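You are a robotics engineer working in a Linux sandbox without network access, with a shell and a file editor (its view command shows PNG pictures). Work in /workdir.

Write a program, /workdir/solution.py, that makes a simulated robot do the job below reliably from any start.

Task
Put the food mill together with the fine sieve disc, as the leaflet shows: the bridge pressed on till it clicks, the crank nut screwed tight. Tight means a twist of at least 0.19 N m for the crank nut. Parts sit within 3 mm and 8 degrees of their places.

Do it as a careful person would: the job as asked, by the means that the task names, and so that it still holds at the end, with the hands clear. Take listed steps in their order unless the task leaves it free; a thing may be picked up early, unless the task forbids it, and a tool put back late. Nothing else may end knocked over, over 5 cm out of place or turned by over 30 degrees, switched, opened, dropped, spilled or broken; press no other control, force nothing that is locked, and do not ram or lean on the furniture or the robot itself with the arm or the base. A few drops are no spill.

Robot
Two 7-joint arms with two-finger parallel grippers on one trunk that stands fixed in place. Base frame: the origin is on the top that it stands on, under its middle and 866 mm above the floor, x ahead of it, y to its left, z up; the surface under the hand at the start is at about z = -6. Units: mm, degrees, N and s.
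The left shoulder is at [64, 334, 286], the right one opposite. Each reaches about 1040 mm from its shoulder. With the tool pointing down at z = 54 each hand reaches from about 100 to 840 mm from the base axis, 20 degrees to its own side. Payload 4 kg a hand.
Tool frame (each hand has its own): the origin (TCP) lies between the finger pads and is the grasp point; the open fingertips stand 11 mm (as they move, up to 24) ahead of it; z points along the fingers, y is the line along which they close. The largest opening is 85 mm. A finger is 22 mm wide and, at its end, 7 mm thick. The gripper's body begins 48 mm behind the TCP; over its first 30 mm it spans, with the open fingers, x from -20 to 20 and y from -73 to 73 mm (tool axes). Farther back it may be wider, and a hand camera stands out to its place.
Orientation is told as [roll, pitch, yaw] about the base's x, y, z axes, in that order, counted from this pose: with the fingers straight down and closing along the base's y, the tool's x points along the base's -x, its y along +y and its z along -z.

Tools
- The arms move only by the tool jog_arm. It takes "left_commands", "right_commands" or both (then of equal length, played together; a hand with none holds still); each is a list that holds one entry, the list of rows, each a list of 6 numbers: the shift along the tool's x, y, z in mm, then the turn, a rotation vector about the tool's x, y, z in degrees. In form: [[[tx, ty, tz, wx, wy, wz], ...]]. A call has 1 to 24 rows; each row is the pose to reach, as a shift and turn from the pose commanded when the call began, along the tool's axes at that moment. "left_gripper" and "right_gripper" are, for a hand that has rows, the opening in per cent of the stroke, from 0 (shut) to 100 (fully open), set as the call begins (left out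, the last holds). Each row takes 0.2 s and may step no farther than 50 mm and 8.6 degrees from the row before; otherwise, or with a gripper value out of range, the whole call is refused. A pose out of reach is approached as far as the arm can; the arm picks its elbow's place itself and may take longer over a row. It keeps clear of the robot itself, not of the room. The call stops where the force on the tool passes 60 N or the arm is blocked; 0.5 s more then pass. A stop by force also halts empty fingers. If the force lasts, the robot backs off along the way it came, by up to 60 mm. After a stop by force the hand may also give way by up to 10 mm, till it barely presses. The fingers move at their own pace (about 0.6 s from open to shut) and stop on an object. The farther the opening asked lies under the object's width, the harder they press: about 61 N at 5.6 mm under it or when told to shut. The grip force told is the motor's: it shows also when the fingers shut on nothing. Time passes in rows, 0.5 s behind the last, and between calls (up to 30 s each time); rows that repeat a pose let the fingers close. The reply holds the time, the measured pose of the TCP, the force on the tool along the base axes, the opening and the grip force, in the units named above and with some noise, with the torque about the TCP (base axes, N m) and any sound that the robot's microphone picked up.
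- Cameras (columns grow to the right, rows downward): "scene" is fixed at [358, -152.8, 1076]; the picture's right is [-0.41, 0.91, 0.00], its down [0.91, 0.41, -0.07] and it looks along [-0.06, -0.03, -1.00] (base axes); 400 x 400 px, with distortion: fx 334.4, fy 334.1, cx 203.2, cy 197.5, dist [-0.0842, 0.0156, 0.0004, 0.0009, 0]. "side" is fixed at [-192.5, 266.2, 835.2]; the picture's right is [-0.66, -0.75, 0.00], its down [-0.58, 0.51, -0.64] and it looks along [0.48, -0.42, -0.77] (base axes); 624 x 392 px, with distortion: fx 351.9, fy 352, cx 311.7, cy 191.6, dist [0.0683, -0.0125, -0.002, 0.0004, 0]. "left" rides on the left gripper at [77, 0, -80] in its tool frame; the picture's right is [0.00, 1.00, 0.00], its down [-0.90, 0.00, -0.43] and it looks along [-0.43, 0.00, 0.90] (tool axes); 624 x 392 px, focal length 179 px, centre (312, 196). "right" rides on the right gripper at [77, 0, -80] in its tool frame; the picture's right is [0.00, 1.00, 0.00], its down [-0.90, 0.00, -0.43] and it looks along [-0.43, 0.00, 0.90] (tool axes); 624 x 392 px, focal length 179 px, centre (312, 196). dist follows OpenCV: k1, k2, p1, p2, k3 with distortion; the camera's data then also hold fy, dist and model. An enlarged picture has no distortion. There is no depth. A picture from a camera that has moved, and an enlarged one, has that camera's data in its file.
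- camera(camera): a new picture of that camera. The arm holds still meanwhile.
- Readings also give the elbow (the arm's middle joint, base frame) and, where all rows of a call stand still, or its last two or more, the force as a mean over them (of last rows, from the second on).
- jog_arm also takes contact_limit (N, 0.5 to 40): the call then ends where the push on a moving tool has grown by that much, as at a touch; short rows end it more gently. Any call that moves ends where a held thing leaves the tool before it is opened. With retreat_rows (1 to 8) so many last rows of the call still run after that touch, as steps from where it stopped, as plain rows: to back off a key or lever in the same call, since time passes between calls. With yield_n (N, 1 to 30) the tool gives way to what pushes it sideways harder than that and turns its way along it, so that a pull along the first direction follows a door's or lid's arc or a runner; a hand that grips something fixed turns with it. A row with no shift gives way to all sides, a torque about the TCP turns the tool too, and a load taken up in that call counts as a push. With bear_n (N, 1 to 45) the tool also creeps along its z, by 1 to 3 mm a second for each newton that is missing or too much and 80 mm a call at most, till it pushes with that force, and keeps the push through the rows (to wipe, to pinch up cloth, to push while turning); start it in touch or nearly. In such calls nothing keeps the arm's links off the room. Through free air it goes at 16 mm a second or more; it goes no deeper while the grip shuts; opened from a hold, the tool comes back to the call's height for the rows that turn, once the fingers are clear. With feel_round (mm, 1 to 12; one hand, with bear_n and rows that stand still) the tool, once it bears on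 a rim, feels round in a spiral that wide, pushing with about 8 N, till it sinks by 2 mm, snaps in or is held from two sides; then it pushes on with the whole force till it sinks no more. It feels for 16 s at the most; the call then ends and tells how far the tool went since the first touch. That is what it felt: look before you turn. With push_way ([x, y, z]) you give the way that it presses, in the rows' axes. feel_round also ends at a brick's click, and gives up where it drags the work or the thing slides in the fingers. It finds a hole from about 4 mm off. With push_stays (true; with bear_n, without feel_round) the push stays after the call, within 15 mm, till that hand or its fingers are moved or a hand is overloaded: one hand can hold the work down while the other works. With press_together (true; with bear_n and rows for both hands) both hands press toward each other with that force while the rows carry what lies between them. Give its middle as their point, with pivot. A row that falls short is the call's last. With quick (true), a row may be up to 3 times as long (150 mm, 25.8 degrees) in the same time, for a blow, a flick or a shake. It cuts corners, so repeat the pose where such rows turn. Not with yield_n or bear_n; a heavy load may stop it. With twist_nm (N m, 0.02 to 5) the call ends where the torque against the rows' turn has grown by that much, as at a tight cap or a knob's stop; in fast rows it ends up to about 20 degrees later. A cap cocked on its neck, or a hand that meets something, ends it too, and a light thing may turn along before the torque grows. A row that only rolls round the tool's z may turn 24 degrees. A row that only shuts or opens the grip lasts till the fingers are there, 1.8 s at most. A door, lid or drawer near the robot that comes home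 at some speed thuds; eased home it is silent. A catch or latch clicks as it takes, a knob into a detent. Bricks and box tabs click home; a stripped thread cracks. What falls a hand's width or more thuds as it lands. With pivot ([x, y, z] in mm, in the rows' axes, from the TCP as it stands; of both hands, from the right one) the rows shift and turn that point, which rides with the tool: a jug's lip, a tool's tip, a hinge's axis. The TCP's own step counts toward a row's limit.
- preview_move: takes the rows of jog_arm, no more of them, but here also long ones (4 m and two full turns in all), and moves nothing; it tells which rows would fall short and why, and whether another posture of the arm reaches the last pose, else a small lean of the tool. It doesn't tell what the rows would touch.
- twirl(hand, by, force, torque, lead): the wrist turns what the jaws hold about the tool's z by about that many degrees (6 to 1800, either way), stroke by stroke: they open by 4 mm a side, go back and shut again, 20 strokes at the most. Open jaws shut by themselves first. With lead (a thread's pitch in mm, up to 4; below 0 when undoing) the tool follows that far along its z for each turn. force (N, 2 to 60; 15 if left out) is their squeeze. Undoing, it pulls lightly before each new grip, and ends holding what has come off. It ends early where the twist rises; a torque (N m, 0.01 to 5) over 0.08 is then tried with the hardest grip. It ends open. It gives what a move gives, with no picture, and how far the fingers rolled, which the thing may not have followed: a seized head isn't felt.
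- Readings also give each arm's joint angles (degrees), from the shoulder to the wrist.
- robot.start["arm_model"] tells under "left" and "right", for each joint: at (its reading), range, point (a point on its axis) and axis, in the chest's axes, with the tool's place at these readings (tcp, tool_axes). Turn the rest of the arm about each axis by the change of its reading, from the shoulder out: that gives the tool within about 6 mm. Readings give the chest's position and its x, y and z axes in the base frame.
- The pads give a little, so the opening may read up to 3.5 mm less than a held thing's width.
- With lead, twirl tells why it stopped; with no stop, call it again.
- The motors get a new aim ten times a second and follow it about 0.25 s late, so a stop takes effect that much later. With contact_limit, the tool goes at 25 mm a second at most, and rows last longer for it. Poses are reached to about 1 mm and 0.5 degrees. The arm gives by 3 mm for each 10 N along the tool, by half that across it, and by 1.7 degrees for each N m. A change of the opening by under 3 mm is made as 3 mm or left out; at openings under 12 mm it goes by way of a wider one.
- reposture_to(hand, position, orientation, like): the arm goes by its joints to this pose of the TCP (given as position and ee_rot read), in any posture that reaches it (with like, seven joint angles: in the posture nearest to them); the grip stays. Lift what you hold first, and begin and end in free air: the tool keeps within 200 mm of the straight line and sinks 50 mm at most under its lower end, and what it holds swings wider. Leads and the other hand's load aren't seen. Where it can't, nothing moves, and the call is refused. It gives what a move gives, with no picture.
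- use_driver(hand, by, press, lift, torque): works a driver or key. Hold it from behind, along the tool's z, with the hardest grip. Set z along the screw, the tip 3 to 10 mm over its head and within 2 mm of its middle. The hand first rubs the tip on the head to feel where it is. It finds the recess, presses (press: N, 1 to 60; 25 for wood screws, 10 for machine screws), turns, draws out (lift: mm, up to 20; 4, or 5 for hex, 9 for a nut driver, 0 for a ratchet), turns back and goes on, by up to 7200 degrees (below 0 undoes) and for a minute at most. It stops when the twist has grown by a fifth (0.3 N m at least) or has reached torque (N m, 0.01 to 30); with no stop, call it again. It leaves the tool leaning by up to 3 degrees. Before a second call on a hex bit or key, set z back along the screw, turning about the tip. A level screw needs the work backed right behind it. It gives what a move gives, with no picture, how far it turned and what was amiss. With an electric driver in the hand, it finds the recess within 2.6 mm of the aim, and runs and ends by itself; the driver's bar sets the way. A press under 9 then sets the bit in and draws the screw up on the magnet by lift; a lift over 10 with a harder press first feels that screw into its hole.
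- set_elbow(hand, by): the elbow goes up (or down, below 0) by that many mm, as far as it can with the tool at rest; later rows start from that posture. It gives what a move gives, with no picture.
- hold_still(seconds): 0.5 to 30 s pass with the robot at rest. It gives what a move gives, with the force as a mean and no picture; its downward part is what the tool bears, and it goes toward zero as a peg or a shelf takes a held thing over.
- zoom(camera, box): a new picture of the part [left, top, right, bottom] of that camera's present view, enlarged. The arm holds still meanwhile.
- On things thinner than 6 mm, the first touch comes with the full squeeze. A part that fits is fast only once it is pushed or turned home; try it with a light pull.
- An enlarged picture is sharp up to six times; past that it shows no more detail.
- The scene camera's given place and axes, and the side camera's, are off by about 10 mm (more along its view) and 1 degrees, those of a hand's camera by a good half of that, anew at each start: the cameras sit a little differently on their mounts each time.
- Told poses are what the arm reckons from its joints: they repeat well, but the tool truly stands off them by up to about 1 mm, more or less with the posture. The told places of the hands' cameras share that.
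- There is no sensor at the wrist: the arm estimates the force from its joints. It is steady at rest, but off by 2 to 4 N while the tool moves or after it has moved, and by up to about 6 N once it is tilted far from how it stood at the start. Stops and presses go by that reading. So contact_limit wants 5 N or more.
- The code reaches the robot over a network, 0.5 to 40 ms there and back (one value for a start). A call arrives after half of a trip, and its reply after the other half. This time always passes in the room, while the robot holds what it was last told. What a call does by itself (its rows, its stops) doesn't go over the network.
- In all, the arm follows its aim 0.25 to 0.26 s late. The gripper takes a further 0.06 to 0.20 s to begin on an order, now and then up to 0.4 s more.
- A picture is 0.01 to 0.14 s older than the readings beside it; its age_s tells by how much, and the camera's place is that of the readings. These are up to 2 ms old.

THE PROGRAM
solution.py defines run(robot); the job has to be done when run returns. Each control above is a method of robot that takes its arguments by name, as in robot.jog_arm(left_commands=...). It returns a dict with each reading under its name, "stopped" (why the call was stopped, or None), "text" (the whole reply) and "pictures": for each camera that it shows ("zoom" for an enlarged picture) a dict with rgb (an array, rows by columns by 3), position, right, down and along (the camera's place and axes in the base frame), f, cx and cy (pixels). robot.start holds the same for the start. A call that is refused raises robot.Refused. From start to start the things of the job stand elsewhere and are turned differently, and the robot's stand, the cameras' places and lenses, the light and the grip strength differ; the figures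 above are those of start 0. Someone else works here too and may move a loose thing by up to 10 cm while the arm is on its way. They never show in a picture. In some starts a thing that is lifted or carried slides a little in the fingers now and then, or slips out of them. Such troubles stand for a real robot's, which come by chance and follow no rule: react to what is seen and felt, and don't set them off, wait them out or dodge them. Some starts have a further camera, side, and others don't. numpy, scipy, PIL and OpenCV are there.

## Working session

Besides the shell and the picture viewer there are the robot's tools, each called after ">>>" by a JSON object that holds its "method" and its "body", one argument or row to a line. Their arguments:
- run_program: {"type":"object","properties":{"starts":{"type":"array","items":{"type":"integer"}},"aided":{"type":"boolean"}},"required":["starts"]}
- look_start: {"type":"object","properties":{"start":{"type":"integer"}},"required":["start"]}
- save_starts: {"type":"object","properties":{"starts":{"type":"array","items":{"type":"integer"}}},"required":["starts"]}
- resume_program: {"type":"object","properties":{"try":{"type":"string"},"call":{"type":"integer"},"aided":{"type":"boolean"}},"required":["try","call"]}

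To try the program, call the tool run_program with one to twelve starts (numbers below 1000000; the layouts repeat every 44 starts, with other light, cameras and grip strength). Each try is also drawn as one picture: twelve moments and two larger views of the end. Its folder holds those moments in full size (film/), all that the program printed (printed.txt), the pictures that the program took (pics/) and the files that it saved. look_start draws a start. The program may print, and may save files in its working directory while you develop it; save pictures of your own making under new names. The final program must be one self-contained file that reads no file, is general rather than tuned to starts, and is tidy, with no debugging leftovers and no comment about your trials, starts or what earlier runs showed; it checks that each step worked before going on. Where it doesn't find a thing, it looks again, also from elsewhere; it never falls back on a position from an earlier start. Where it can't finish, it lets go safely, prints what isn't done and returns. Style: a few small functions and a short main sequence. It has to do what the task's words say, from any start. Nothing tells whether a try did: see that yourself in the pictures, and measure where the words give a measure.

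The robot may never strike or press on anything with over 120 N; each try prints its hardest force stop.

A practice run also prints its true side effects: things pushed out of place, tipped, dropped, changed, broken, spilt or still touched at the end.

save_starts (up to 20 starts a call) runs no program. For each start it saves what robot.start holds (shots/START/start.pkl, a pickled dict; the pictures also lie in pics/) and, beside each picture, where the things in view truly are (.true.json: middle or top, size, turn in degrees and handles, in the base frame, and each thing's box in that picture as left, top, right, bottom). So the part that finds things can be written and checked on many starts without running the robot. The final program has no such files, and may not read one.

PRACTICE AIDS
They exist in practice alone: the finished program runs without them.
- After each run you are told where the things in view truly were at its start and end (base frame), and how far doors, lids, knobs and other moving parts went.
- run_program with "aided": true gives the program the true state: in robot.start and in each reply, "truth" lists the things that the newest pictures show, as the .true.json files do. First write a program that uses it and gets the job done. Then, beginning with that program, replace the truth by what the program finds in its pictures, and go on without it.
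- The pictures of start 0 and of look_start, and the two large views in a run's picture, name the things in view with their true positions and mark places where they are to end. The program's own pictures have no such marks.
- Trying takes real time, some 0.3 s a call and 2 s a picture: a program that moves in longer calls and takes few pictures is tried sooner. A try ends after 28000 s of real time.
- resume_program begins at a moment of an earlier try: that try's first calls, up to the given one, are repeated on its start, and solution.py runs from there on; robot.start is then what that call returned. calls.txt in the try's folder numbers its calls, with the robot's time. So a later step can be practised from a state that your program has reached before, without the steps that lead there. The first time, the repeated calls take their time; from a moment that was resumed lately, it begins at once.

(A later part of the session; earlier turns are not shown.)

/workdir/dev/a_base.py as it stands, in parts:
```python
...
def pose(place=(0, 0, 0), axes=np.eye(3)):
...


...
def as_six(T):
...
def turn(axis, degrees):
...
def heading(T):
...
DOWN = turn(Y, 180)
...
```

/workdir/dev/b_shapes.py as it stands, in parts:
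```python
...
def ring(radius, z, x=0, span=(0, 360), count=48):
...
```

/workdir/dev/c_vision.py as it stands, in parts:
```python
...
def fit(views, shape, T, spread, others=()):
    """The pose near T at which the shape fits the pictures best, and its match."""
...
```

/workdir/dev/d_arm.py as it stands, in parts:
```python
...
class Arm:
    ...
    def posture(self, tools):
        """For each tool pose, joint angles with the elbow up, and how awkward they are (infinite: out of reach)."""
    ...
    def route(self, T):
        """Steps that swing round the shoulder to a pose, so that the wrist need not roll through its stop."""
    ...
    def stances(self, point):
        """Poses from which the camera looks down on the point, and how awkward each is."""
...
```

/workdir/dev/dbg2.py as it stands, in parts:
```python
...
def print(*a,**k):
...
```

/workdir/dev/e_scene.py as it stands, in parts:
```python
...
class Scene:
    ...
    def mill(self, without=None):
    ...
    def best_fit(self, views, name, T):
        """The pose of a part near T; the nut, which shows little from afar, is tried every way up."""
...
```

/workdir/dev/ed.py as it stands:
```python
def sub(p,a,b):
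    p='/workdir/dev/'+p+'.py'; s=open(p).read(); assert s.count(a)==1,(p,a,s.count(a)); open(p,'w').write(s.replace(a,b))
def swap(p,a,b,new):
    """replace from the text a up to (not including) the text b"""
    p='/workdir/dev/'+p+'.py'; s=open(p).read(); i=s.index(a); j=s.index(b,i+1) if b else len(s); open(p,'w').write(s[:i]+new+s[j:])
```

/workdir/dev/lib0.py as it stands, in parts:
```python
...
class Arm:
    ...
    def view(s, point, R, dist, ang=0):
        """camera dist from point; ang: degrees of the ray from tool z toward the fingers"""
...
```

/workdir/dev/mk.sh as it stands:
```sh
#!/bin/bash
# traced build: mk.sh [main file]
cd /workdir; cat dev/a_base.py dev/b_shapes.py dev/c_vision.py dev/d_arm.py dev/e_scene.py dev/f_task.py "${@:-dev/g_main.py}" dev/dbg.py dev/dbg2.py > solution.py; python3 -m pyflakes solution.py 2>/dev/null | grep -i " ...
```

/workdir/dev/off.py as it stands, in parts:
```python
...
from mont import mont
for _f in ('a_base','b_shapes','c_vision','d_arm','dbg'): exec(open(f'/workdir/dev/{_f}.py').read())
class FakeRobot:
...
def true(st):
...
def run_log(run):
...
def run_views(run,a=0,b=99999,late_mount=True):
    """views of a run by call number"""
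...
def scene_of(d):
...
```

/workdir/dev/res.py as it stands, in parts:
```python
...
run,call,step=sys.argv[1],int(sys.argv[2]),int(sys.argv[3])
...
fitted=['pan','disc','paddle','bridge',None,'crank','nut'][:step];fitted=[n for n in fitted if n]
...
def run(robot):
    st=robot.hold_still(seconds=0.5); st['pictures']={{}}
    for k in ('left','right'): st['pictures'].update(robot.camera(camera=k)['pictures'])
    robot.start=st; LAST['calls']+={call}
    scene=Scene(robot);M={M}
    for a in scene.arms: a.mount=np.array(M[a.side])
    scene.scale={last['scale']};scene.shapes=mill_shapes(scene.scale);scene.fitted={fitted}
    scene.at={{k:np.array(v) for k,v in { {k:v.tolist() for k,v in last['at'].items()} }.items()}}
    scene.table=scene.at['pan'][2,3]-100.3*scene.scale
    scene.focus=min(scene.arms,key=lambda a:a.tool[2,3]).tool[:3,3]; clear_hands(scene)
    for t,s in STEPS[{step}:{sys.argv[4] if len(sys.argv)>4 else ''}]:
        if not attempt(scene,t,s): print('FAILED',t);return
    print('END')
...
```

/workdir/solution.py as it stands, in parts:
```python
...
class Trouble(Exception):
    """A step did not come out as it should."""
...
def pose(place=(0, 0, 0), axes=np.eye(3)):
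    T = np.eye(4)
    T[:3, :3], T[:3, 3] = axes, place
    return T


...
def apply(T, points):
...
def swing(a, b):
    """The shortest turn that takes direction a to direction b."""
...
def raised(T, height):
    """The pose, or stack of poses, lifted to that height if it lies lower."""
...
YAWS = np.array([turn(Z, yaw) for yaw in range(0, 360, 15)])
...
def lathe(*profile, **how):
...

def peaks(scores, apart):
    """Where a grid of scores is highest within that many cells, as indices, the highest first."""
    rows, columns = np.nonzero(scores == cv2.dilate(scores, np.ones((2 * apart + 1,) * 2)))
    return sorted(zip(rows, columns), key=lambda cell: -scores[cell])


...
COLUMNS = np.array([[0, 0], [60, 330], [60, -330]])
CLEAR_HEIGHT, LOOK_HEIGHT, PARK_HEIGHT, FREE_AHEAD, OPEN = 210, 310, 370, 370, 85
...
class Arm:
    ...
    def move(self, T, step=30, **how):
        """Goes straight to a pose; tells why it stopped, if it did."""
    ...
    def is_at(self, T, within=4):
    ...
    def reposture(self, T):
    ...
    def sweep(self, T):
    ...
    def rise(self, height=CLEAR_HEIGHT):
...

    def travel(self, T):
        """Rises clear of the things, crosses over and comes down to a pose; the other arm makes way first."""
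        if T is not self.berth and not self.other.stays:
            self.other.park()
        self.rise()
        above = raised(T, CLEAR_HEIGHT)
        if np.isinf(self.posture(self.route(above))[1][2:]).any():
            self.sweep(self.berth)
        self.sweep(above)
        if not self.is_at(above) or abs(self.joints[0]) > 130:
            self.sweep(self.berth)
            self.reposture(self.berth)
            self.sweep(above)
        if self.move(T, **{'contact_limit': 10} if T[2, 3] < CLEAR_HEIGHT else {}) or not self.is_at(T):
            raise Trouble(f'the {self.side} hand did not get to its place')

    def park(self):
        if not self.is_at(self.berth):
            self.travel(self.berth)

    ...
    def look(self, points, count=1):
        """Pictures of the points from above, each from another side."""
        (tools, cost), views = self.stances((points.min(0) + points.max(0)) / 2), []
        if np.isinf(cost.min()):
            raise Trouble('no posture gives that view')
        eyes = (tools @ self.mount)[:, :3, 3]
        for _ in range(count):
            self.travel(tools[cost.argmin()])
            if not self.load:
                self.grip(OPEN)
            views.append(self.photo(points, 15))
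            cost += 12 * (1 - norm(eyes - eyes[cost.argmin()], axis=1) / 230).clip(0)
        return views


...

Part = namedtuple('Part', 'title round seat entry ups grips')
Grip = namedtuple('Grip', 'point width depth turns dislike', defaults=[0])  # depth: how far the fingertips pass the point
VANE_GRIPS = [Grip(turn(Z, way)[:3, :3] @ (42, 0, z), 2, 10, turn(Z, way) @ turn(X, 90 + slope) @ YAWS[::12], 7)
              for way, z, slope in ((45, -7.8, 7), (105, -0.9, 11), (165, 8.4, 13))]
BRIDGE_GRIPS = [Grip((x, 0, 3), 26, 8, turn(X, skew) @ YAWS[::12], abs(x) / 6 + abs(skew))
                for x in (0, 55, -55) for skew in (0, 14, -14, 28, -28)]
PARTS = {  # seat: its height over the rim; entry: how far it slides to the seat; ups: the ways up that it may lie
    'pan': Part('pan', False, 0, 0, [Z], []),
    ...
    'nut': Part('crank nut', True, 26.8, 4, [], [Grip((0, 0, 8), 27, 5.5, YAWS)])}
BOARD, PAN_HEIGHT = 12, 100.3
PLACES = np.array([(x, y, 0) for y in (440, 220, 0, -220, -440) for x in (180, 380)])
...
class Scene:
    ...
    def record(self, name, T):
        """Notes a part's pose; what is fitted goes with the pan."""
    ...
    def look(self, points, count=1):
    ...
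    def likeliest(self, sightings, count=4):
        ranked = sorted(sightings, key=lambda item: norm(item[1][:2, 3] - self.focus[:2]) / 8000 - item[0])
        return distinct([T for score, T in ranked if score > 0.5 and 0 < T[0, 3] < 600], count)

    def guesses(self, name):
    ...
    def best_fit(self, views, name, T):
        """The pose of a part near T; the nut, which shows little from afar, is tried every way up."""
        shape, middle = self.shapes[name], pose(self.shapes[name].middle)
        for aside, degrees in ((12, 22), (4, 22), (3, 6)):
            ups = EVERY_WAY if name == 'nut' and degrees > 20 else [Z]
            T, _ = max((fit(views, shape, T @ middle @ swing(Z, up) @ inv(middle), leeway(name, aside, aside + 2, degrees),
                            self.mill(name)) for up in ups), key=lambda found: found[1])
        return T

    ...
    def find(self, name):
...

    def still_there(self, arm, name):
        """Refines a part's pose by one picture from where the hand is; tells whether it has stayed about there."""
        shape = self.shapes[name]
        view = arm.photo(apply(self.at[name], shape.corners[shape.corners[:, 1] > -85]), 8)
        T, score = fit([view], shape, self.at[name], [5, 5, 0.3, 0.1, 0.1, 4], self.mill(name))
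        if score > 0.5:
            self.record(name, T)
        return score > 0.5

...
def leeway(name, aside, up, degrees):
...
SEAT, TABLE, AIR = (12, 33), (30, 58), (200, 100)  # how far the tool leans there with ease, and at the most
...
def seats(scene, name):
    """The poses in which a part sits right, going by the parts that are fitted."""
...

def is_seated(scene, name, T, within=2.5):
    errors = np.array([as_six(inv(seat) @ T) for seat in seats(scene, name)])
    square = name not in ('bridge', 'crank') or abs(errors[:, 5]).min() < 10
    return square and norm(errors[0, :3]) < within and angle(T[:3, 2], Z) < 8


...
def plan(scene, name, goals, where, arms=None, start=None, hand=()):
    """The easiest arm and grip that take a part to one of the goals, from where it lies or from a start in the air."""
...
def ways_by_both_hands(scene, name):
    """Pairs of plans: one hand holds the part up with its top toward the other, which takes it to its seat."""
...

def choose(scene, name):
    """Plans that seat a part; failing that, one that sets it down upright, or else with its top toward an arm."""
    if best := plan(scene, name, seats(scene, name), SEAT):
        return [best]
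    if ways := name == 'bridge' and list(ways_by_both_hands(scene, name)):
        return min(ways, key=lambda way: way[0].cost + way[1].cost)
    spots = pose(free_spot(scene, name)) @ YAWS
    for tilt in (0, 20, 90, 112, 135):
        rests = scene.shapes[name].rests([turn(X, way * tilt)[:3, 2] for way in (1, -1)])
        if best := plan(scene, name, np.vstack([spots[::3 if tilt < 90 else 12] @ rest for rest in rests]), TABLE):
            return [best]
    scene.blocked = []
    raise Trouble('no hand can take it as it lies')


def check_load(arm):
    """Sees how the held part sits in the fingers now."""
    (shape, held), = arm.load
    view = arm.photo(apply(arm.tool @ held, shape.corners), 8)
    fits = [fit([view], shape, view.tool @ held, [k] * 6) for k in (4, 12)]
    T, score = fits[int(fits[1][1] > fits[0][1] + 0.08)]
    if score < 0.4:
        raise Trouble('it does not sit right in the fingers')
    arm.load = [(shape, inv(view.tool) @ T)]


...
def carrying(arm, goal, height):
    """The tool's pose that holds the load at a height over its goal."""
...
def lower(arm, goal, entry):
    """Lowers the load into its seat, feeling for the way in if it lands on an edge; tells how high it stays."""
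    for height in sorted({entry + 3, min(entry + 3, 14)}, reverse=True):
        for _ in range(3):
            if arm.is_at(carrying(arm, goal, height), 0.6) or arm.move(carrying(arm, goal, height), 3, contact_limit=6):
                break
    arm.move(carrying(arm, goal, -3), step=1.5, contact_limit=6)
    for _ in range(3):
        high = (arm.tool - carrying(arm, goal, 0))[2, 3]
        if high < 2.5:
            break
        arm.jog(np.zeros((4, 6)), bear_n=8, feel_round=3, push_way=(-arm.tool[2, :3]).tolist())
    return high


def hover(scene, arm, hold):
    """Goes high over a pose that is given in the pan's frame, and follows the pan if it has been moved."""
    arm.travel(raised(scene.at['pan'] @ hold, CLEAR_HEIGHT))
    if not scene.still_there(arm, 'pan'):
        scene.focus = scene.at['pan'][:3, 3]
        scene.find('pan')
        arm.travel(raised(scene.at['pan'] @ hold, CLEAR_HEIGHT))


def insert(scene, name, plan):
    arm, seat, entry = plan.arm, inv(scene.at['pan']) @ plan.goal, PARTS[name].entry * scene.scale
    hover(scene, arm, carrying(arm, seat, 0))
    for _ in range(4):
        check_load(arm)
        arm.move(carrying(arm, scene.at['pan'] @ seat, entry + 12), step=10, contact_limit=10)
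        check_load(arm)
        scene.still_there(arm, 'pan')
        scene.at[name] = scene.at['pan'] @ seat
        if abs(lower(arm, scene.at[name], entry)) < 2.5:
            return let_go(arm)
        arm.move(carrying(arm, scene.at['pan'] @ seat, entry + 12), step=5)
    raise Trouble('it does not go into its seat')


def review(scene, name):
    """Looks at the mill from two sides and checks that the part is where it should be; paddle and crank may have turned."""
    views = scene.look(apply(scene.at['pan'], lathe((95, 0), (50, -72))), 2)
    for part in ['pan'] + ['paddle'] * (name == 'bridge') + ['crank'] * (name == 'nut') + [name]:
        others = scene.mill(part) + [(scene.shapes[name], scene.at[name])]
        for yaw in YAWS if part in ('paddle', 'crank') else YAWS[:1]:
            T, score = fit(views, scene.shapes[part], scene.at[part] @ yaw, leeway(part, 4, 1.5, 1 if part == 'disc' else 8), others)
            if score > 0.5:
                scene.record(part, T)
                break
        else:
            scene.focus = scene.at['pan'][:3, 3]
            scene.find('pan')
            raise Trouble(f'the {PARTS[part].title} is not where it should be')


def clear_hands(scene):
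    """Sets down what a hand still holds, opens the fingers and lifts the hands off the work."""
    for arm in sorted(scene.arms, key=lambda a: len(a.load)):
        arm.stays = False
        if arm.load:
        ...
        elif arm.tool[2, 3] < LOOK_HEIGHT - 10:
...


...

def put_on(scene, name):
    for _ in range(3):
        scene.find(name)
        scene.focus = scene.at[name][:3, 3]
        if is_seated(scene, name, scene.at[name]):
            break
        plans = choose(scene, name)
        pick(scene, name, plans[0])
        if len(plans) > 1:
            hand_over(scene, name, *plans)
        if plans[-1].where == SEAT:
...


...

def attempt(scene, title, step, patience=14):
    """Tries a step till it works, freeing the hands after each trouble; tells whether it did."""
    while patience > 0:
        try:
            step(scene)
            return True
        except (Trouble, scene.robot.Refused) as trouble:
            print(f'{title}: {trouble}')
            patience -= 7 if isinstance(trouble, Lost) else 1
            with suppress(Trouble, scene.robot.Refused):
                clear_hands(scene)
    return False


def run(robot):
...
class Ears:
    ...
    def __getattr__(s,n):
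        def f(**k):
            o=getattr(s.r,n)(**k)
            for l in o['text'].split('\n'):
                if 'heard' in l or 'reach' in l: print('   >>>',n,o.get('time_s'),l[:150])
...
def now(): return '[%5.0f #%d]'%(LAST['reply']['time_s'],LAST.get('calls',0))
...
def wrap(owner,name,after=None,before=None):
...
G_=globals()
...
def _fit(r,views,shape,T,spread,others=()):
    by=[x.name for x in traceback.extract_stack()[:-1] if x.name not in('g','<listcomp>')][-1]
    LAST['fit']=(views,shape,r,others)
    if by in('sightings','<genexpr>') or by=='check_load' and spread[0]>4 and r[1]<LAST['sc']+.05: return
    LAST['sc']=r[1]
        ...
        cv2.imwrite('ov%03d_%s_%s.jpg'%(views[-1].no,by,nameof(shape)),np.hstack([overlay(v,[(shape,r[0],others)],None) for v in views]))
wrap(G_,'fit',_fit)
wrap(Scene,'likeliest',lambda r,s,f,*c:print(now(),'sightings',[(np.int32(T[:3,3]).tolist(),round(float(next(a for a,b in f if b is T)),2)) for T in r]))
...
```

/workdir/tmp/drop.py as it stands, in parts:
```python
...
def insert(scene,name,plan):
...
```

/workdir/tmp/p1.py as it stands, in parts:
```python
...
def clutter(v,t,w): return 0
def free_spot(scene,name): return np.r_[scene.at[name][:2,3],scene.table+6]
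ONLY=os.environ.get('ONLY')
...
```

View /workdir/tmp/a.png

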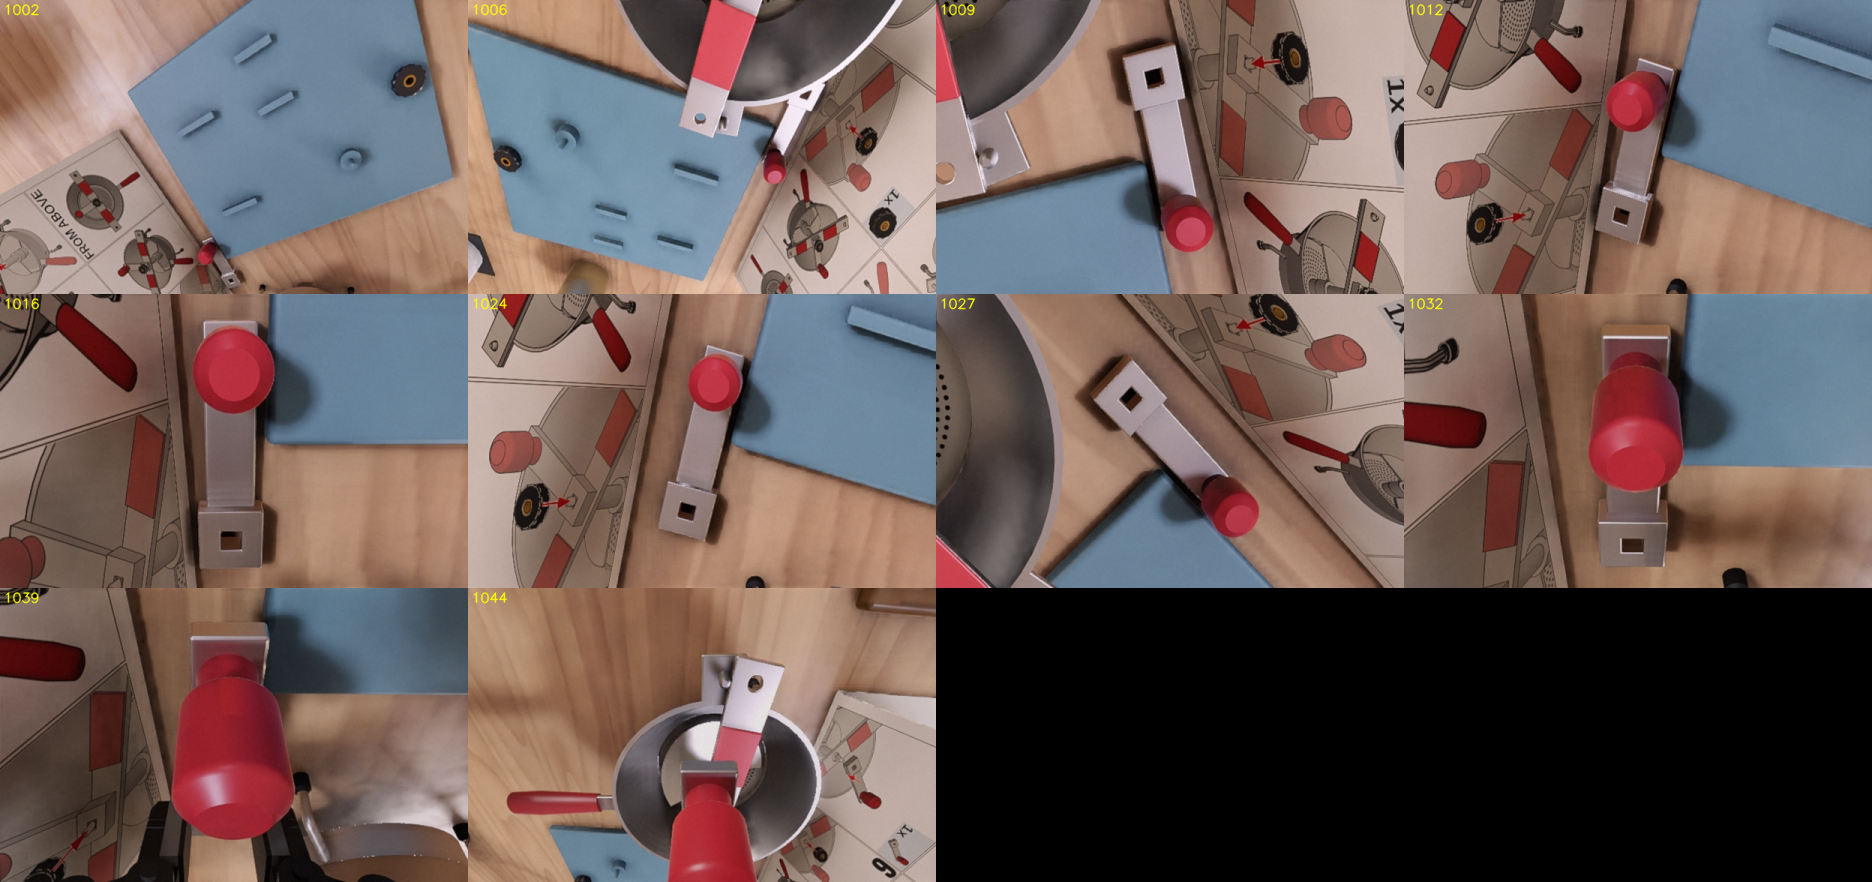

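```bash
cd /workdir && cat > tmp/x.py <<'E'
import sys; sys.path.insert(0,'dev')
from off import *
V=run_views('034_start13',718,741); print(list(V))
s=scene_of(V[718].d); pan=s.shapes['pan'];T0=s.at['pan'];print(T0[:3,3],heading(T0))
for views in ([V[718]],[V[722]],[V[k] for k in V if 730<k<740],[V[741]]):
    for y in (0,-8,8,-16,16):
        T,sc=fit(views,pan,T0@turn(Z,y),[6,6,.3,.1,.1,5],s.mill('pan'));print('  ',y,T[:3,3].round(1),round(heading(T),1),round(sc,2))
    T=s.best_fit(views,'pan',T0);print('best',T[:3,3].round(1),round(heading(T),1))
a=s.right;a.tool=pose([320.3,-579.8,369.9],a.berth[:3,:3]);a.joints=np.array([-60,8,-20,87,3,86,40])
pts=ring(170,0)+(324.8,53.9,0)
tools,cost=a.stances((pts.min(0)+pts.max(0))/2)
for k in cost.argsort()[:4]:
    st=a.route(tools[k]);rows=np.array([np.zeros(6)]+[as_six(inv(a.tool)@x) for x in st[:21]]);d=np.diff(rows,axis=0)
    print(len(st),norm(d[:,:3],axis=1).max(),norm(d[:,3:],axis=1).max(),rows[-1])
E
python3 tmp/x.py; python3 - <<'E'
import glob
for f in sorted(glob.glob('/workdir/runs/0[23]*/log.txt')):
    n=[int(l.split()[0][1:]) for l in open(f) if l[0]=='#']; print(f[14:-8],[k for k in range(n[0],n[-1]) if k not in set(n)][:20])
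E
```

```text
[718, 719, 721, 722, 735, 738, 741]
[380.1  156.75  98.57] -91.84578518818657
   0 [385.2 151.8  98.5] -93.8 0.8
   -8 [385.2 151.8  98.4] -97.8 0.77
   8 [385.2 151.8  98.5] -88.3 0.94
   -16 [385.3 151.8  98.4] -105.0 0.71
   16 [385.2 151.8  98.4] -79.2 0.76
best [385.2 151.8  98.3] -88.3
   0 [385.  152.   98.4] -88.3 0.9
   -8 [385.  152.   98.3] -97.7 0.77
   8 [385.1 152.   98.3] -88.3 0.9
   -16 [385.  152.   98.2] -104.4 0.7
   16 [385.  152.   98.3] -76.2 0.68
best [385.  152.   98.2] -88.3
   0 [384.9 151.5  98.4] -96.2 0.67
   -8 [384.8 151.5  98.4] -97.5 0.67
   8 [384.9 151.6  98.2] -87.2 0.79
   -16 [384.8 151.5  98.3] -106.9 0.6
   16 [385.  151.7  98.3] -78.6 0.63
best [384.8 151.5  98.2] -87.3
   0 [385.1 151.3  98.2] -95.2 0.69
   -8 [385.1 151.3  98.4] -98.2 0.68
   8 [385.1 151.3  98.3] -87.2 0.75
   -16 [385.1 151.4  98.3] -107.2 0.65
   16 [385.1 151.3  98.4] -76.7 0.67
best [385.1 151.4  98.4] -87.1
21 38.67530485156942 4.285714287242619 [   4.5 -633.7   59.9    0.     0.   -90. ]
21 38.67530485156942 5.000000001311128 [   4.5 -633.7   59.9    0.     0.  -105. ]
21 38.67530485156942 3.5714285732614552 [   4.5 -633.7   59.9    0.     0.   -75. ]
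21 38.67530485156942 5.714285715433893 [   4.5 -633.7   59.9    0.     0.  -120. ]
025_start44 []
025_start48 []
025_start51 []
025_start57 []
027_start44 []
027_start48 []
027_start51 []
027_start57 [731, 735, 739, 743, 747, 751, 754, 757, 760, 763, 766]
028_start37 []
028_start39 []
028_start48 []
028_start51 []
029_start39 []
030_start48 [4, 5, 6, 7, 8, 9, 10, 11, 12, 13, 14, 15, 16, 17, 18, 19, 20, 21, 22, 23]
031_start37 [4, 5, 6, 7, 8, 9, 10, 11, 12, 13, 14, 15, 16, 17, 18, 19, 20, 21, 22, 23]
032_start13 []
032_start20 []
032_start35 []
033_start13 [4, 5, 6, 7, 8, 9, 10, 11, 12, 13, 14, 15, 16, 17, 18, 19, 20, 21, 22, 23]
034_start13 [4, 5, 6, 7, 8, 9, 10, 11, 12, 13, 14, 15, 16, 17, 18, 19, 20, 21, 22, 23]
```

```bash
cd /workdir && grep -a "^#134[3-5]" runs/034_start13/log.txt | cut -c1-900; cat > tmp/x.py <<'E'
import sys; sys.path.insert(0,'dev')
from off import *
d=[d for d in run_log('034_start13') if d['no']==1340][0]
s=scene_of(d)
l=[l for l in open('runs/034_start13/log.txt') if l.startswith('#1343')][0]
r=dict(x.split(': ',1) for x in l.strip().split(' | ')[1:] if ': ' in x)
for l in open('runs/034_start13/log.txt'):
    if int(l.split()[0][1:])<1343 and 'right_commands' in l: r=dict(x.split(': ',1) for x in l.strip().split(' | ')[1:] if ': ' in x)
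a=s.right;a.tool=pose(eval(r['right_position']),Rotation.from_euler('xyz',eval(r['right_ee_rot']),degrees=True).as_matrix())@DOWN;a.joints=np.array(eval(r['right_joint angles']))
pts=ring(170,0)+(324.8,53.9,0)
tools,cost=a.stances((pts.min(0)+pts.max(0))/2)
for k in cost.argsort()[:3]:
    st=a.route(tools[k]);rows=np.array([np.zeros(6)]+[as_six(inv(a.tool)@x) for x in st[:21]]);d=np.diff(rows,axis=0)
    print(len(st),norm(d[:,:3],axis=1).max(),norm(d[:,3:],axis=1).max(),rows[-1],np.isinf(a.posture(st)[1]).any())
E
python3 tmp/x.py
```

```text
#1343 jog_arm {'left_commands': (1, [-0.6, 1.2, -2.6, 0.3, 0.1, 0.1])} | time_s: 3201.7 | left_position: [320.6, 579.8, 370.1] | left_ee_rot: [-0.1, 0.1, 179.7] | left_contact_force: [-1.6, -0.5, 0.7] | left_ft_torque: [-0.08, -0.33, -0.15] | left_grip_width: 26.8 | left_gripper_force: 85.4 | left_joint angles: [-172.4, -15.4, -108.5, 86.6, -14.7, 88.4, 64.0] | right_position: [320.4, -579.9, 369.3] | right_ee_rot: [0.0, 0.0, -179.9] | right_contact_force: [-1.3, 0.7, 1.3] | right_ft_torque: [-0.34, -0.2, 0.08] | right_grip_width: 85.2 | right_gripper_force: 0.0 | right_joint angles: [-30.7, 6.3, 15.3, 88.5, -1.7, 85.5, 46.2] | left joints allow a turn about the tool's z of: [110.0, -270.0]
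#1345 jog_arm {'right_commands': (21, [6.1, -632.2, 59.2, 0.0, 0.0, -104.9])} | time_s: 3206.4 | left_position: [320.5, 580.0, 370.0] | left_ee_rot: [0.0, 0.1, 179.7] | left_contact_force: [-1.3, -0.7, 0.4] | left_ft_torque: [-0.05, -0.29, -0.14] | left_grip_width: 26.8 | left_gripper_force: 85.6 | left_joint angles: [-172.5, -15.5, -108.5, 86.6, -14.7, 88.4, 64.0] | right_position: [324.1, 53.2, 309.9] | right_ee_rot: [0.2, -0.3, -74.9] | right_contact_force: [-1.3, -0.2, -0.4] | right_ft_torque: [-0.21, -0.28, 0.0] | right_grip_width: 85.2 | right_gripper_force: 0.1 | right_joint angles: [35.2, 25.2, -32.1, 77.7, 13.5, 80.9, 38.2] | right joints allow a turn about the tool's z of: [230.0, -180.0]
21 38.65980404083208 4.995238096550309 [   5.41 -633.59   59.2     0.      0.   -104.9 ] False
21 38.65980404083208 4.280952382482223 [   5.41 -633.59   59.2     0.      0.    -89.9 ] False
21 38.65980404083208 5.709523810672779 [   5.41 -633.59   59.2     0.      0.   -119.9 ] False
```

```bash
cd /workdir && python3 - <<'E'
import glob,re
for f in sorted(glob.glob('/workdir/runs/03[2-4]*/log.txt')):
    L={int(l.split()[0][1:]):l for l in open(f) if l[0]=='#'};n=sorted(L)[3:]
    print(f)
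    for k in range(n[0],n[-1]):
        if k not in L or 'reposture' in L[k][:30]:
            j=max(i for i in L if i<k);side='left' if 'left' in L[j][:50] else 'right'
            print(k,'ok' if k in L else 'REFUSED',side,re.search(side+'_joint angles[^|]*',L[j])[0],re.search(side+'_grip_width[^|]*',L[j])[0])
E
```

```text
/workdir/runs/032_start13/log.txt
10 ok right right_joint angles: [12.9, -1.3, -22.2, 96.2, -0.5, 85.0, 144.9]  right_grip_width: 85.2 
613 ok right right_joint angles: [-78.1, 9.4, -40.9, 87.1, 6.0, 85.7, 37.4]  right_grip_width: 85.2 
727 ok right right_joint angles: [-101.0, 27.0, -88.2, 86.4, 26.7, 92.4, 14.2]  right_grip_width: 85.2 
841 ok right right_joint angles: [-100.2, 29.7, -91.5, 86.2, 29.7, 94.1, 10.9]  right_grip_width: 85.2 
954 ok right right_joint angles: [-100.3, 25.2, -85.8, 86.4, 25.4, 91.7, 15.8]  right_grip_width: 85.2 
1068 ok right right_joint angles: [-101.2, 29.2, -91.5, 86.7, 29.1, 93.3, 11.4]  right_grip_width: 85.2 
1181 ok right right_joint angles: [-101.1, 28.1, -89.9, 86.4, 28.2, 93.0, 12.8]  right_grip_width: 85.2 
/workdir/runs/032_start20/log.txt
10 ok right right_joint angles: [38.8, -6.1, 55.8, 98.2, 5.1, 85.1, -163.5]  right_grip_width: 85.2 
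/workdir/runs/032_start35/log.txt
10 ok right right_joint angles: [38.8, -5.4, 52.4, 98.1, 4.4, 85.1, -166.9]  right_grip_width: 85.2 
234 ok right right_joint angles: [-168.2, -21.3, -95.7, 86.6, -21.5, 91.3, 71.4]  right_grip_width: 85.2 
270 ok right right_joint angles: [-168.1, -20.0, -97.7, 86.6, -19.8, 90.5, 69.4]  right_grip_width: 85.2 
/workdir/runs/033_start13/log.txt
/workdir/runs/034_start13/log.txt
913 ok left left_joint angles: [-75.1, 8.8, -36.9, 87.3, 5.4, 85.5, 38.5]  left_grip_width: 85.2 
1344 REFUSED left left_joint angles: [-172.4, -15.4, -108.5, 86.6, -14.7, 88.4, 64.0]  left_grip_width: 26.8 
1449 ok right right_joint angles: [-97.2, 40.4, -104.7, 86.4, 40.0, 102.3, -1.9]  right_grip_width: 85.2 
1466 ok right right_joint angles: [-96.9, 41.4, -105.3, 86.5, 40.6, 102.5, -2.5]  right_grip_width: 85.2 
1483 ok right right_joint angles: [-96.5, 41.7, -105.6, 86.3, 40.8, 103.3, -3.0]  right_grip_width: 85.2 
1542 ok right right_joint angles: [75.4, -35.4, 76.7, 89.7, 34.8, 97.8, 4.4]  right_grip_width: 85.2 
```

```bash
cd /workdir && grep -a -h -B1 "STEP put" runs/02[2-9]*/trace.txt runs/03*/trace.txt | grep review | awk '{$1="";$2="";print}' | sort -k3,4 | cut -c1-130 | sed 's/.*review//' | sort | head -70
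```

```text
 bridge 0.85 [385.3 149.7 99.4] up[-1.5 0.3] h82.8 d [-2.3 -0.5 1.2 -1.6 0.2 -1.4]
 bridge 0.86 [406.4 141.8 93.6] up[-2.3 0.4] h-94.2 d [-0.2 -0.1 0.9 2.4 -0.2 0. ]
 bridge 0.89 [325. 194.8 98.4] up[-1.3 0.1] h-95.6 d [-0.4 0.5 1.2 1.4 0. -0.2]
 bridge 0.90 [380. 157.5 99.1] up[ 0.2 -0.1] h-92.0 d [-0.6 -0. 1.1 -0.2 0.1 -0.2]
 bridge 0.93 [418.1 118.6 92.7] up[-0.3 -0.4] h-87.5 d [-2.1 0.9 1.4 0.5 0.5 0. ]
 bridge 0.94 [389.4 -63.3 91.1] up[ 0.2 -0.2] h98.6 d [ 0.3 -0.3 0.5 0.3 -0.2 -0.3]
 bridge 0.95 [380.8 156.3 99.5] up[-1.3 0.2] h-91.9 d [ 0.5 0.3 1.5 1.4 -0.1 -0.1]
 crank 0.77 [379.8 157.7 109. ] up[4. 0.5] h68.6 d [ 0.4 -0.4 1. 3.4 1.9 -0.2]
 crank 0.78 [402.4 132.9 106.7] up[-4.3 1.7] h106.2 d [-0.5 0.1 -0.8 -3.4 2.7 0.1]
 crank 0.81 [417.4 116.8 101.4] up[0. 0.9] h90.9 d [ 1.2 -0.5 0.9 0.1 1. -0.2]
 crank 0.83 [389.6 -63.5 102.1] up[6.5 3.7] h68.4 d [-0.1 0. 1.9 4.5 5.9 0.1]
 crank 0.84 [407.8 141.6 103. ] up[-0. 1.3] h90.2 d [ 0.2 -0.3 0.3 0. 1.4 -0. ]
 disc 0.78 [380.2 157.3 26.2] up[ 0.7 -0. ] h-1.3 d [-0.5 -0.1 -0.1 -0.1 0.8 0.8]
 disc 0.78 [418.7 116.1 23.9] up[-0.7 -0.7] h-87.3 d [-0.5 0.8 0.2 0.6 0.7 0.4]
 disc 0.80 [256.5 88.9 23.9] up[-0.2 0.2] h136.7 d [-0.4 -0.9 -0.8 0. 0.3 -1. ]
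 disc 0.80 [324.8 195.8 26.7] up[ 0.5 -0.5] h40.1 d [1. 0.4 0.2 0.6 0. 0.2]
 disc 0.81 [323.6 194.9 25.5] up[0.4 0.1] h-139.7 d [ 0.6 -0.6 -0.8 -0.1 -0.4 0.5]
 disc 0.81 [328.6 -15.8 19.4] up[ 0.5 -0.3] h3.4 d [ 0.4 0.9 0.6 0.3 0.5 -0.2]
 disc 0.82 [390. -63.6 20.1] up[ 0.3 -0.1] h53.0 d [ 0.4 -0.4 -1.1 0.3 0. -0.9]
 disc 0.86 [380.9 156.3 27.4] up[ 0.1 -0.3] h-137.0 d [ 0.2 0.6 1. -0.3 0.2 -0.9]
 disc 0.86 [406.7 141. 21. ] up[ 0.6 -0.1] h-93.4 d [ 1. -0. -0.9 -0.5 -0. 0.6]
 disc 0.87 [356.4 -28. 17.1] up[-0. -0.6] h92.9 d [ 1.3 -0.1 0.5 -0.1 -0.5 -0.6]
 nut 0.69 [380.6 158.6 125.6] up[-1.5 -2.3] h-5.5 d [ 1. 0.6 0.6 2.5 -1.4 -3.3]
 nut 0.70 [416.1 115.1 118.5] up[1.9 1.2] h-84.5 d [ 0.2 -1.6 1. -2.1 -1. 3.3]
 nut 0.72 [389.5 -62.9 116. ] up[0.1 0.3] h141.1 d [ 0.4 0. -0.1 0.3 0. -1.4]
 nut 0.81 [406.8 140.4 120.6] up[-0.9 2.4] h170.8 d [-0.1 0.8 1.3 2.2 1.2 -4.9]
 paddle 0.77 [379.6 158.5 42.2] up[-0.1 -0.2] h-21.0 d [-0.9 0.7 -0.1 0.1 0.1 1. ]
 paddle 0.77 [379.9 155.7 42.9] up[-0. -0.3] h0.1 d [-0.1 -0.9 0.6 0.4 -0.1 0.1]
 paddle 0.79 [324.2 194.6 41.7] up[-0.1 -0.1] h-21.9 d [-0.3 0.2 -0.5 0.2 0. 0.2]
 paddle 0.79 [418.2 116.6 38.3] up[-0.3 -0.2] h1.0 d [ 0.9 1.2 -0.4 0.3 -0.2 1. ]
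 paddle 0.81 [406.7 141.4 37.3] up[-0.1 -0.2] h0.5 d [ 0.1 0. -0.5 0.2 0. 0.5]
 paddle 0.82 [390.1 -63. 35.8] up[-0.2 -0.3] h-21.8 d [ 0.2 0.6 -1. 0.4 0. 0.1]
 paddle 0.83 [255.1 88.5 38.7] up[-0.2 -0.3] h-13.5 d [-0. 0.7 -1.3 0.3 -0.2 0.4]
```

```bash
cd /workdir && cat > tmp/x.py <<'E'
import sys; sys.path.insert(0,'dev')
from ed import *
sub('c_vision',"def peaks(",'''def track(views, shape, T, spread, others=()):
    """Fits the shape close to T, or three times as far off where that matches clearly better."""
    near, far = (fit(views, shape, T, np.multiply(spread, k), others) for k in (1, 3))
    return far if far[1] > near[1] + 0.07 else near


def best_of(fits):
    return max(fits, key=lambda found: found[1])


def peaks(''')
swap('d_arm',"    def travel(","    def park",'''    def travel(self, T, within=4):
        """Rises clear of the things, crosses over and comes down to a pose; the other arm makes way first."""
        if T is not self.berth and not self.other.stays:
            self.other.park()
        self.rise()
        above = raised(T, CLEAR_HEIGHT)
        if np.isinf(self.posture(self.route(above))[1][2:]).any():
            self.sweep(self.berth)
        self.sweep(above)
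        if not self.is_at(above, within) or abs(self.joints[0]) > 130:
            self.sweep(self.berth)
            with suppress(self.robot.Refused):
                self.reposture(self.berth)
            self.sweep(above)
        if self.move(T, **{'contact_limit': 10} if T[2, 3] < CLEAR_HEIGHT else {}) or not self.is_at(T, within):
            raise Trouble(f'the {self.side} hand did not get to its place')

''')
sub('d_arm',"self.travel(tools[cost.argmin()])","self.travel(tools[cost.argmin()], 50)")
swap('e_scene',"            T, _ = max((fit(","        return T\n",'''            T, _ = best_of(fit(views, shape, T @ middle @ swing(Z, up) @ inv(middle), leeway(name, aside, aside + 2, degrees),
                               self.mill(name)) for up in ups)
''')
sub('e_scene',"T, score = fit([view], shape, self.at[name], [5","T, score = track([view], shape, self.at[name], [5")
sub('e_scene',"if score > 0.5 and 0 < T[0, 3] < 600], count)","if score > 0.5 and 0 < T[0, 3] < 600\n                         and norm(T[:2, 3] - COLUMNS, axis=1).min() > 80], count)")
swap('f_task',"    fits = [fit([view]","    if score < 0.4","    T, score = track([view], shape, view.tool @ held, [4] * 6)\n")
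sub('f_task',"""    check_load(arm)
    if norm((inv""","""    with suppress(Trouble):
        check_load(arm)
    if norm((inv""")
swap('f_task',"def is_seated","def free_spot",'''def is_seated(scene, name):
    errors = abs(np.array([as_six(inv(seat) @ scene.at[name]) for seat in seats(scene, name)]))
    return (errors < (3, 3, 7 if name == 'nut' else 3.5, 10, 10, PARTS[name].play)).all(1).any()


''')
swap('e_scene',"Part = namedtuple","Grip = ","Part = namedtuple('Part', 'title round seat entry play ups grips')\n")
swap('e_scene',"PARTS = {","BOARD, PAN","""# seat: its height over the rim; entry: how far it slides to the seat; play: how far it may be turned there;
# ups: the ways up that it may lie
PARTS = {
    'pan': Part('pan', False, 0, 0, 0, [Z], []),
    'disc': Part('fine sieve disc', True, -72, 20, 360, [Z, X + Z], [Grip((0, 0, 10), 22, 5, YAWS)]),
    'paddle': Part('paddle', False, -56, 16, 360, [Z, (3, 1, 9), (-3, 9, -1), (-7, -5, -5), (0, -9, -5), (7, -5, -5)],
                   [Grip((0, 0, 44), 15, 12, YAWS), *VANE_GRIPS]),
    'bridge': Part('bridge', False, 0, 30, 3, [Z, -Z], BRIDGE_GRIPS),
    'crank': Part('crank', False, 9.5, 20, 15, [Z, Y, -Y, (4, 0, -9)],
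                  [Grip((0, 0, 6), 24, 5, YAWS[::12]), Grip((64, 0, 31), 22, 10, YAWS, 10)]),
    'nut': Part('crank nut', True, 26.8, 4, 360, [], [Grip((0, 0, 8), 27, 5.5, YAWS)])}
""")
swap('f_task',"def choose(","def check_load",'''def ways(scene, name):
    """Plans that seat a part; failing that, ones that set it down upright, pass it on or turn its top toward an arm."""
    yield plan(scene, name, seats(scene, name), SEAT),
    spots = pose(free_spot(scene, name)) @ YAWS
    for tilt in (0, 20, 90, 112, 135):
        if tilt == 90 and name != 'nut':
            yield from sorted(ways_by_both_hands(scene, name), key=lambda way: way[0].cost + way[1].cost)
        rests = scene.shapes[name].rests([turn(X, way * tilt)[:3, 2] for way in (1, -1)])
        yield plan(scene, name, np.vstack([spots[::3 if tilt < 90 else 12] @ rest for rest in rests]), TABLE),


def choose(scene, name):
    for way in filter(all, ways(scene, name)):
        return way
    scene.blocked = []
    raise Trouble('no hand can take it as it lies')


''')
sub('f_task',"carrying(arm, goal, -3), step=1.5","carrying(arm, goal, -5), step=1.5")
sub('f_task',"        if abs(lower(arm, scene.at[name], entry)) < 2.5:","        if -4.2 < lower(arm, scene.at[name], entry) < 2.5:")
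swap('f_task',"def review(","def clear_hands",'''def survey_mill(scene, name):
    """Looks at the mill from two sides and notes where its parts are, up to the one named; gives those not found."""
    views, missing = scene.look(apply(scene.at['pan'], lathe((95, 0), (50, -72))), 2), []
    for part in dict.fromkeys(['pan', {'bridge': 'paddle', 'nut': 'crank'}.get(name, name), name]):
        shape, spread = scene.shapes[part], leeway(part, 4, 1.5, 1 if part == 'disc' else 8)
        others = scene.mill(part) + [(scene.shapes[name], scene.at[name])]
        T, score = track(views, shape, scene.at[part], spread, others)
        if score < 0.68 and part in ('paddle', 'crank'):
            T, score = best_of(fit(views, shape, scene.at[part] @ yaw, spread, others) for yaw in YAWS)
        if score > 0.5:
            scene.record(part, T)
        else:
            missing.append(PARTS[part].title)
    if 'pan' in missing:
        scene.find_pan()
    return missing


def review(scene, name):
    for title in survey_mill(scene, name):
        raise Trouble(f'the {title} is not where it should be')


''')
sub('f_task',"""        scene.focus = scene.at['pan'][:3, 3]
        scene.find('pan')
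""","        scene.find_pan()\n")
sub('e_scene',"    def still_there(","""    def find_pan(self):
        self.focus = self.at['pan'][:3, 3]
        self.find('pan')

    def still_there(""")
swap('g_main',"def put_on(","        plans = choose","""def put_on(scene, name):
    for _ in range(4):
        handled = name in scene.at
        scene.find(name)
        if handled:
            survey_mill(scene, scene.fitted[-1])
        scene.focus = scene.at[name][:3, 3]
        if is_seated(scene, name):
            break
""")
sub('g_main',"    review(scene, name)\n    scene.fitted","    review(scene, name)\n    if not is_seated(scene, name):\n        raise Trouble('it does not sit right')\n    scene.fitted")
swap('g_main',"def attempt","def run",'''def attempt(scene, title, step, patience=14):
    """Tries a step, with free hands each time, till it works; tells whether it did."""
    while patience > 0:
        try:
            clear_hands(scene)
            step(scene)
            return True
        except (Trouble, scene.robot.Refused) as trouble:
            print(f'{title}: {trouble}')
            patience -= 7 if isinstance(trouble, Lost) else 1
    return False


''')
sub('dbg2',"            o=getattr(s.r,n)(**k)\n","""            try: o=getattr(s.r,n)(**k)
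            except s.Refused as e: LAST['calls']-=1; print('   >>> REFUSED',now(),n,e); raise
""")
sub('dbg2',"if x.name not in('g','<listcomp>')][-1]","if x.name not in('g','<listcomp>')][-1].replace('survey_mill','review')")
sub('dbg2'," or by=='check_load' and spread[0]>4 and r[1]<LAST['sc']+.05","")
sub('dbg2',"wrap(G_,'fit',_fit)","wrap(G_,'fit',_fit); wrap(G_,'track',_fit)")
E
python3 tmp/x.py; sed -i 's/; clear_hands(scene)$//' dev/res.py; bash dev/mk.sh; python3 -m pyflakes solution.py | head; python3 tmp/p1.py 13 39; cat tmp/s5.py | head -30; python3 - <<'E'
import sys; sys.path.insert(0,'/workdir/dev')
from off import *
for st in range(44):
    t=true(st) if os.path.exists(f'/workdir/shots/{st}') else None
    if t and 'crank nut' in t and 'food mill pan' in t:
        n,p=t['crank nut'],t['food mill pan']; print(st,[round(v) for v in p['centre'][:2]],round(p['yaw']),[round(v) for v in n['centre']],n.get('tilt'),end=' | ')
E
```

```text
13 90 dis l15/15 pad l21/0,r40/52>0,l12/15>90 bri l0/0,r0/90>90x55 c11 [1. 0. 0.]+l180/0,r13/76>90x-55 c26 [-1.  0. -0.]+l153/0 cra l0/0,l23/47>20,r45/45>0,r2/60>90x57 c10 [ 0.  0. -1.]+l152/0 nut l0/0,r52/38>0,r22/46>112 66s
39 80 dis l23/23 pad r21/0,r47/45>0,l42/55>20 bri r0/0,r0/90>90x-53 c11 [ 0.  0. -1.]+l180/0,r13/76>90x-53 c25 [-1.  0. -0.]+l153/0 cra l0/0,r15/15>90x61 c11 [-1.  0. -0.]+l90/0,r45/45>0,r6/68>90x56 c10 [ 0.  0. -1.]+l152/0 nut r23/23,NONE,NONE 55s
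exec(open('/workdir/dev/off.py').read())
for run in sys.argv[1:]:
    L=run_log(run);nos=[d['no'] for d in L if 'look_over' in d['by']][:10];V=run_views(run,nos[0],nos[-1])
    for name in os.environ.get("P"," ".join(PARTS)).split():
        d=next((d for d in L if name in d['at']),None)
        if not d: continue
        sc=scene_of(d);T0=sc.at[name];sc.fitted=[] if name=='pan' else ['pan'];t0=time.time()
        if name=='pan': sc.table=0;sc.shapes=shapes_of(.96)
        f=[x for n,p in zip(nos,PLACES) for x in sc.sightings(name,[V[n]],p)];r=sc.likeliest(f)
        print(run,name,[(round(norm((T-T0)[:2,3])),round(float(next(a for a,b in f if b is T)),2)) for T in r],'%.0fs'%(time.time()-t0),flush=True)
0 [346, -70] -81 [261, -474, 13] 0 | 1 [271, 53] -89 [224, -256, 18] 0 | 2 [319, 1] -83 [218, -376, 4] 0 | 3 [291, 185] -95 [197, -97, 18] 0 | 4 [279, 198] -95 [107, -181, 5] 0 | 5 [359, 98] -107 [131, -112, 5] 0 | 6 [319, -48] -87 [218, -303, 12] 0 | 7 [374, 115] -88 [207, -93, 10] 90 | 8 [364, 182] -93 [268, -98, 9] 0 | 9 [297, 150] -85 [149, -120, -2] 0 | 10 [369, 111] -102 [118, -215, 6] 0 | 11 [354, 116] -101 [165, -133, 15] 0 | 12 [342, 139] -106 [183, -236, 15] 0 | 13 [335, 158] -92 [243, -130, 18] 0 | 14 [325, 112] -85 [250, -244, 11] 0 | 15 [376, 126] -101 [202, -127, 11] 0 | 16 [347, 76] -96 [176, -200, -3] 0 | 17 [335, 11] -84 [242, -299, 9] 45 | 18 [339, 66] -104 [117, -209, 5] 43 | 19 [319, 79] -97 [173, -168, 13] 0 | 20 [284, -19] -87 [171, -300, -2] 0 | 21 [293, 112] -101 [79, -147, -2] 0 | 22 [314, -15] -93 [247, -315, 16] 0 | 23 [382, 147] -99 [205, -149, 10] 0 | 24 [338, 76] -102 [205, -266, 11] 0 | 25 [354, 102] -104 [104, -110, 4] 0 | 26 [280, 142] -94 [101, -196, 15] 0 | 27 [298, -79] -75 [217, -397, 5] 0 | 28 [279, 176] -94 [213, -214, 16] 0 | 29 [333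, -62] -86 [215, -350, 13] 0 | 30 [329, 141] -82 [251, -146, 16] 0 | 31 [356, 140] -98 [141, -134, 1] 0 | 32 [316, 138] -96 [156, -199, 2] 0 | 33 [259, 133] -101 [111, -161, 1] 0 | 34 [354, 51] -84 [240, -297, 16] 0 | 35 [312, -32] -86 [202, -324, 3] 57 | 36 [373, -47] -75 [275, -430, 1] 0 | 37 [362, 145] -94 [162, -203, 6] 90 | 38 [332, 159] -92 [133, -181, -2] 0 | 39 [299, 91] 93 [118, -192, 9] 49 | 40 [276, 190] -75 [187, -86, 6] 20 | 41 [339, 82] -83 [288, -303, 9] 0 | 42 [332, -79] -67 [330, -362, 15] 0 | 43 [294, 150] -98 [189, -123, 17] 0 | 
python3.13: No module named pyflakes
```

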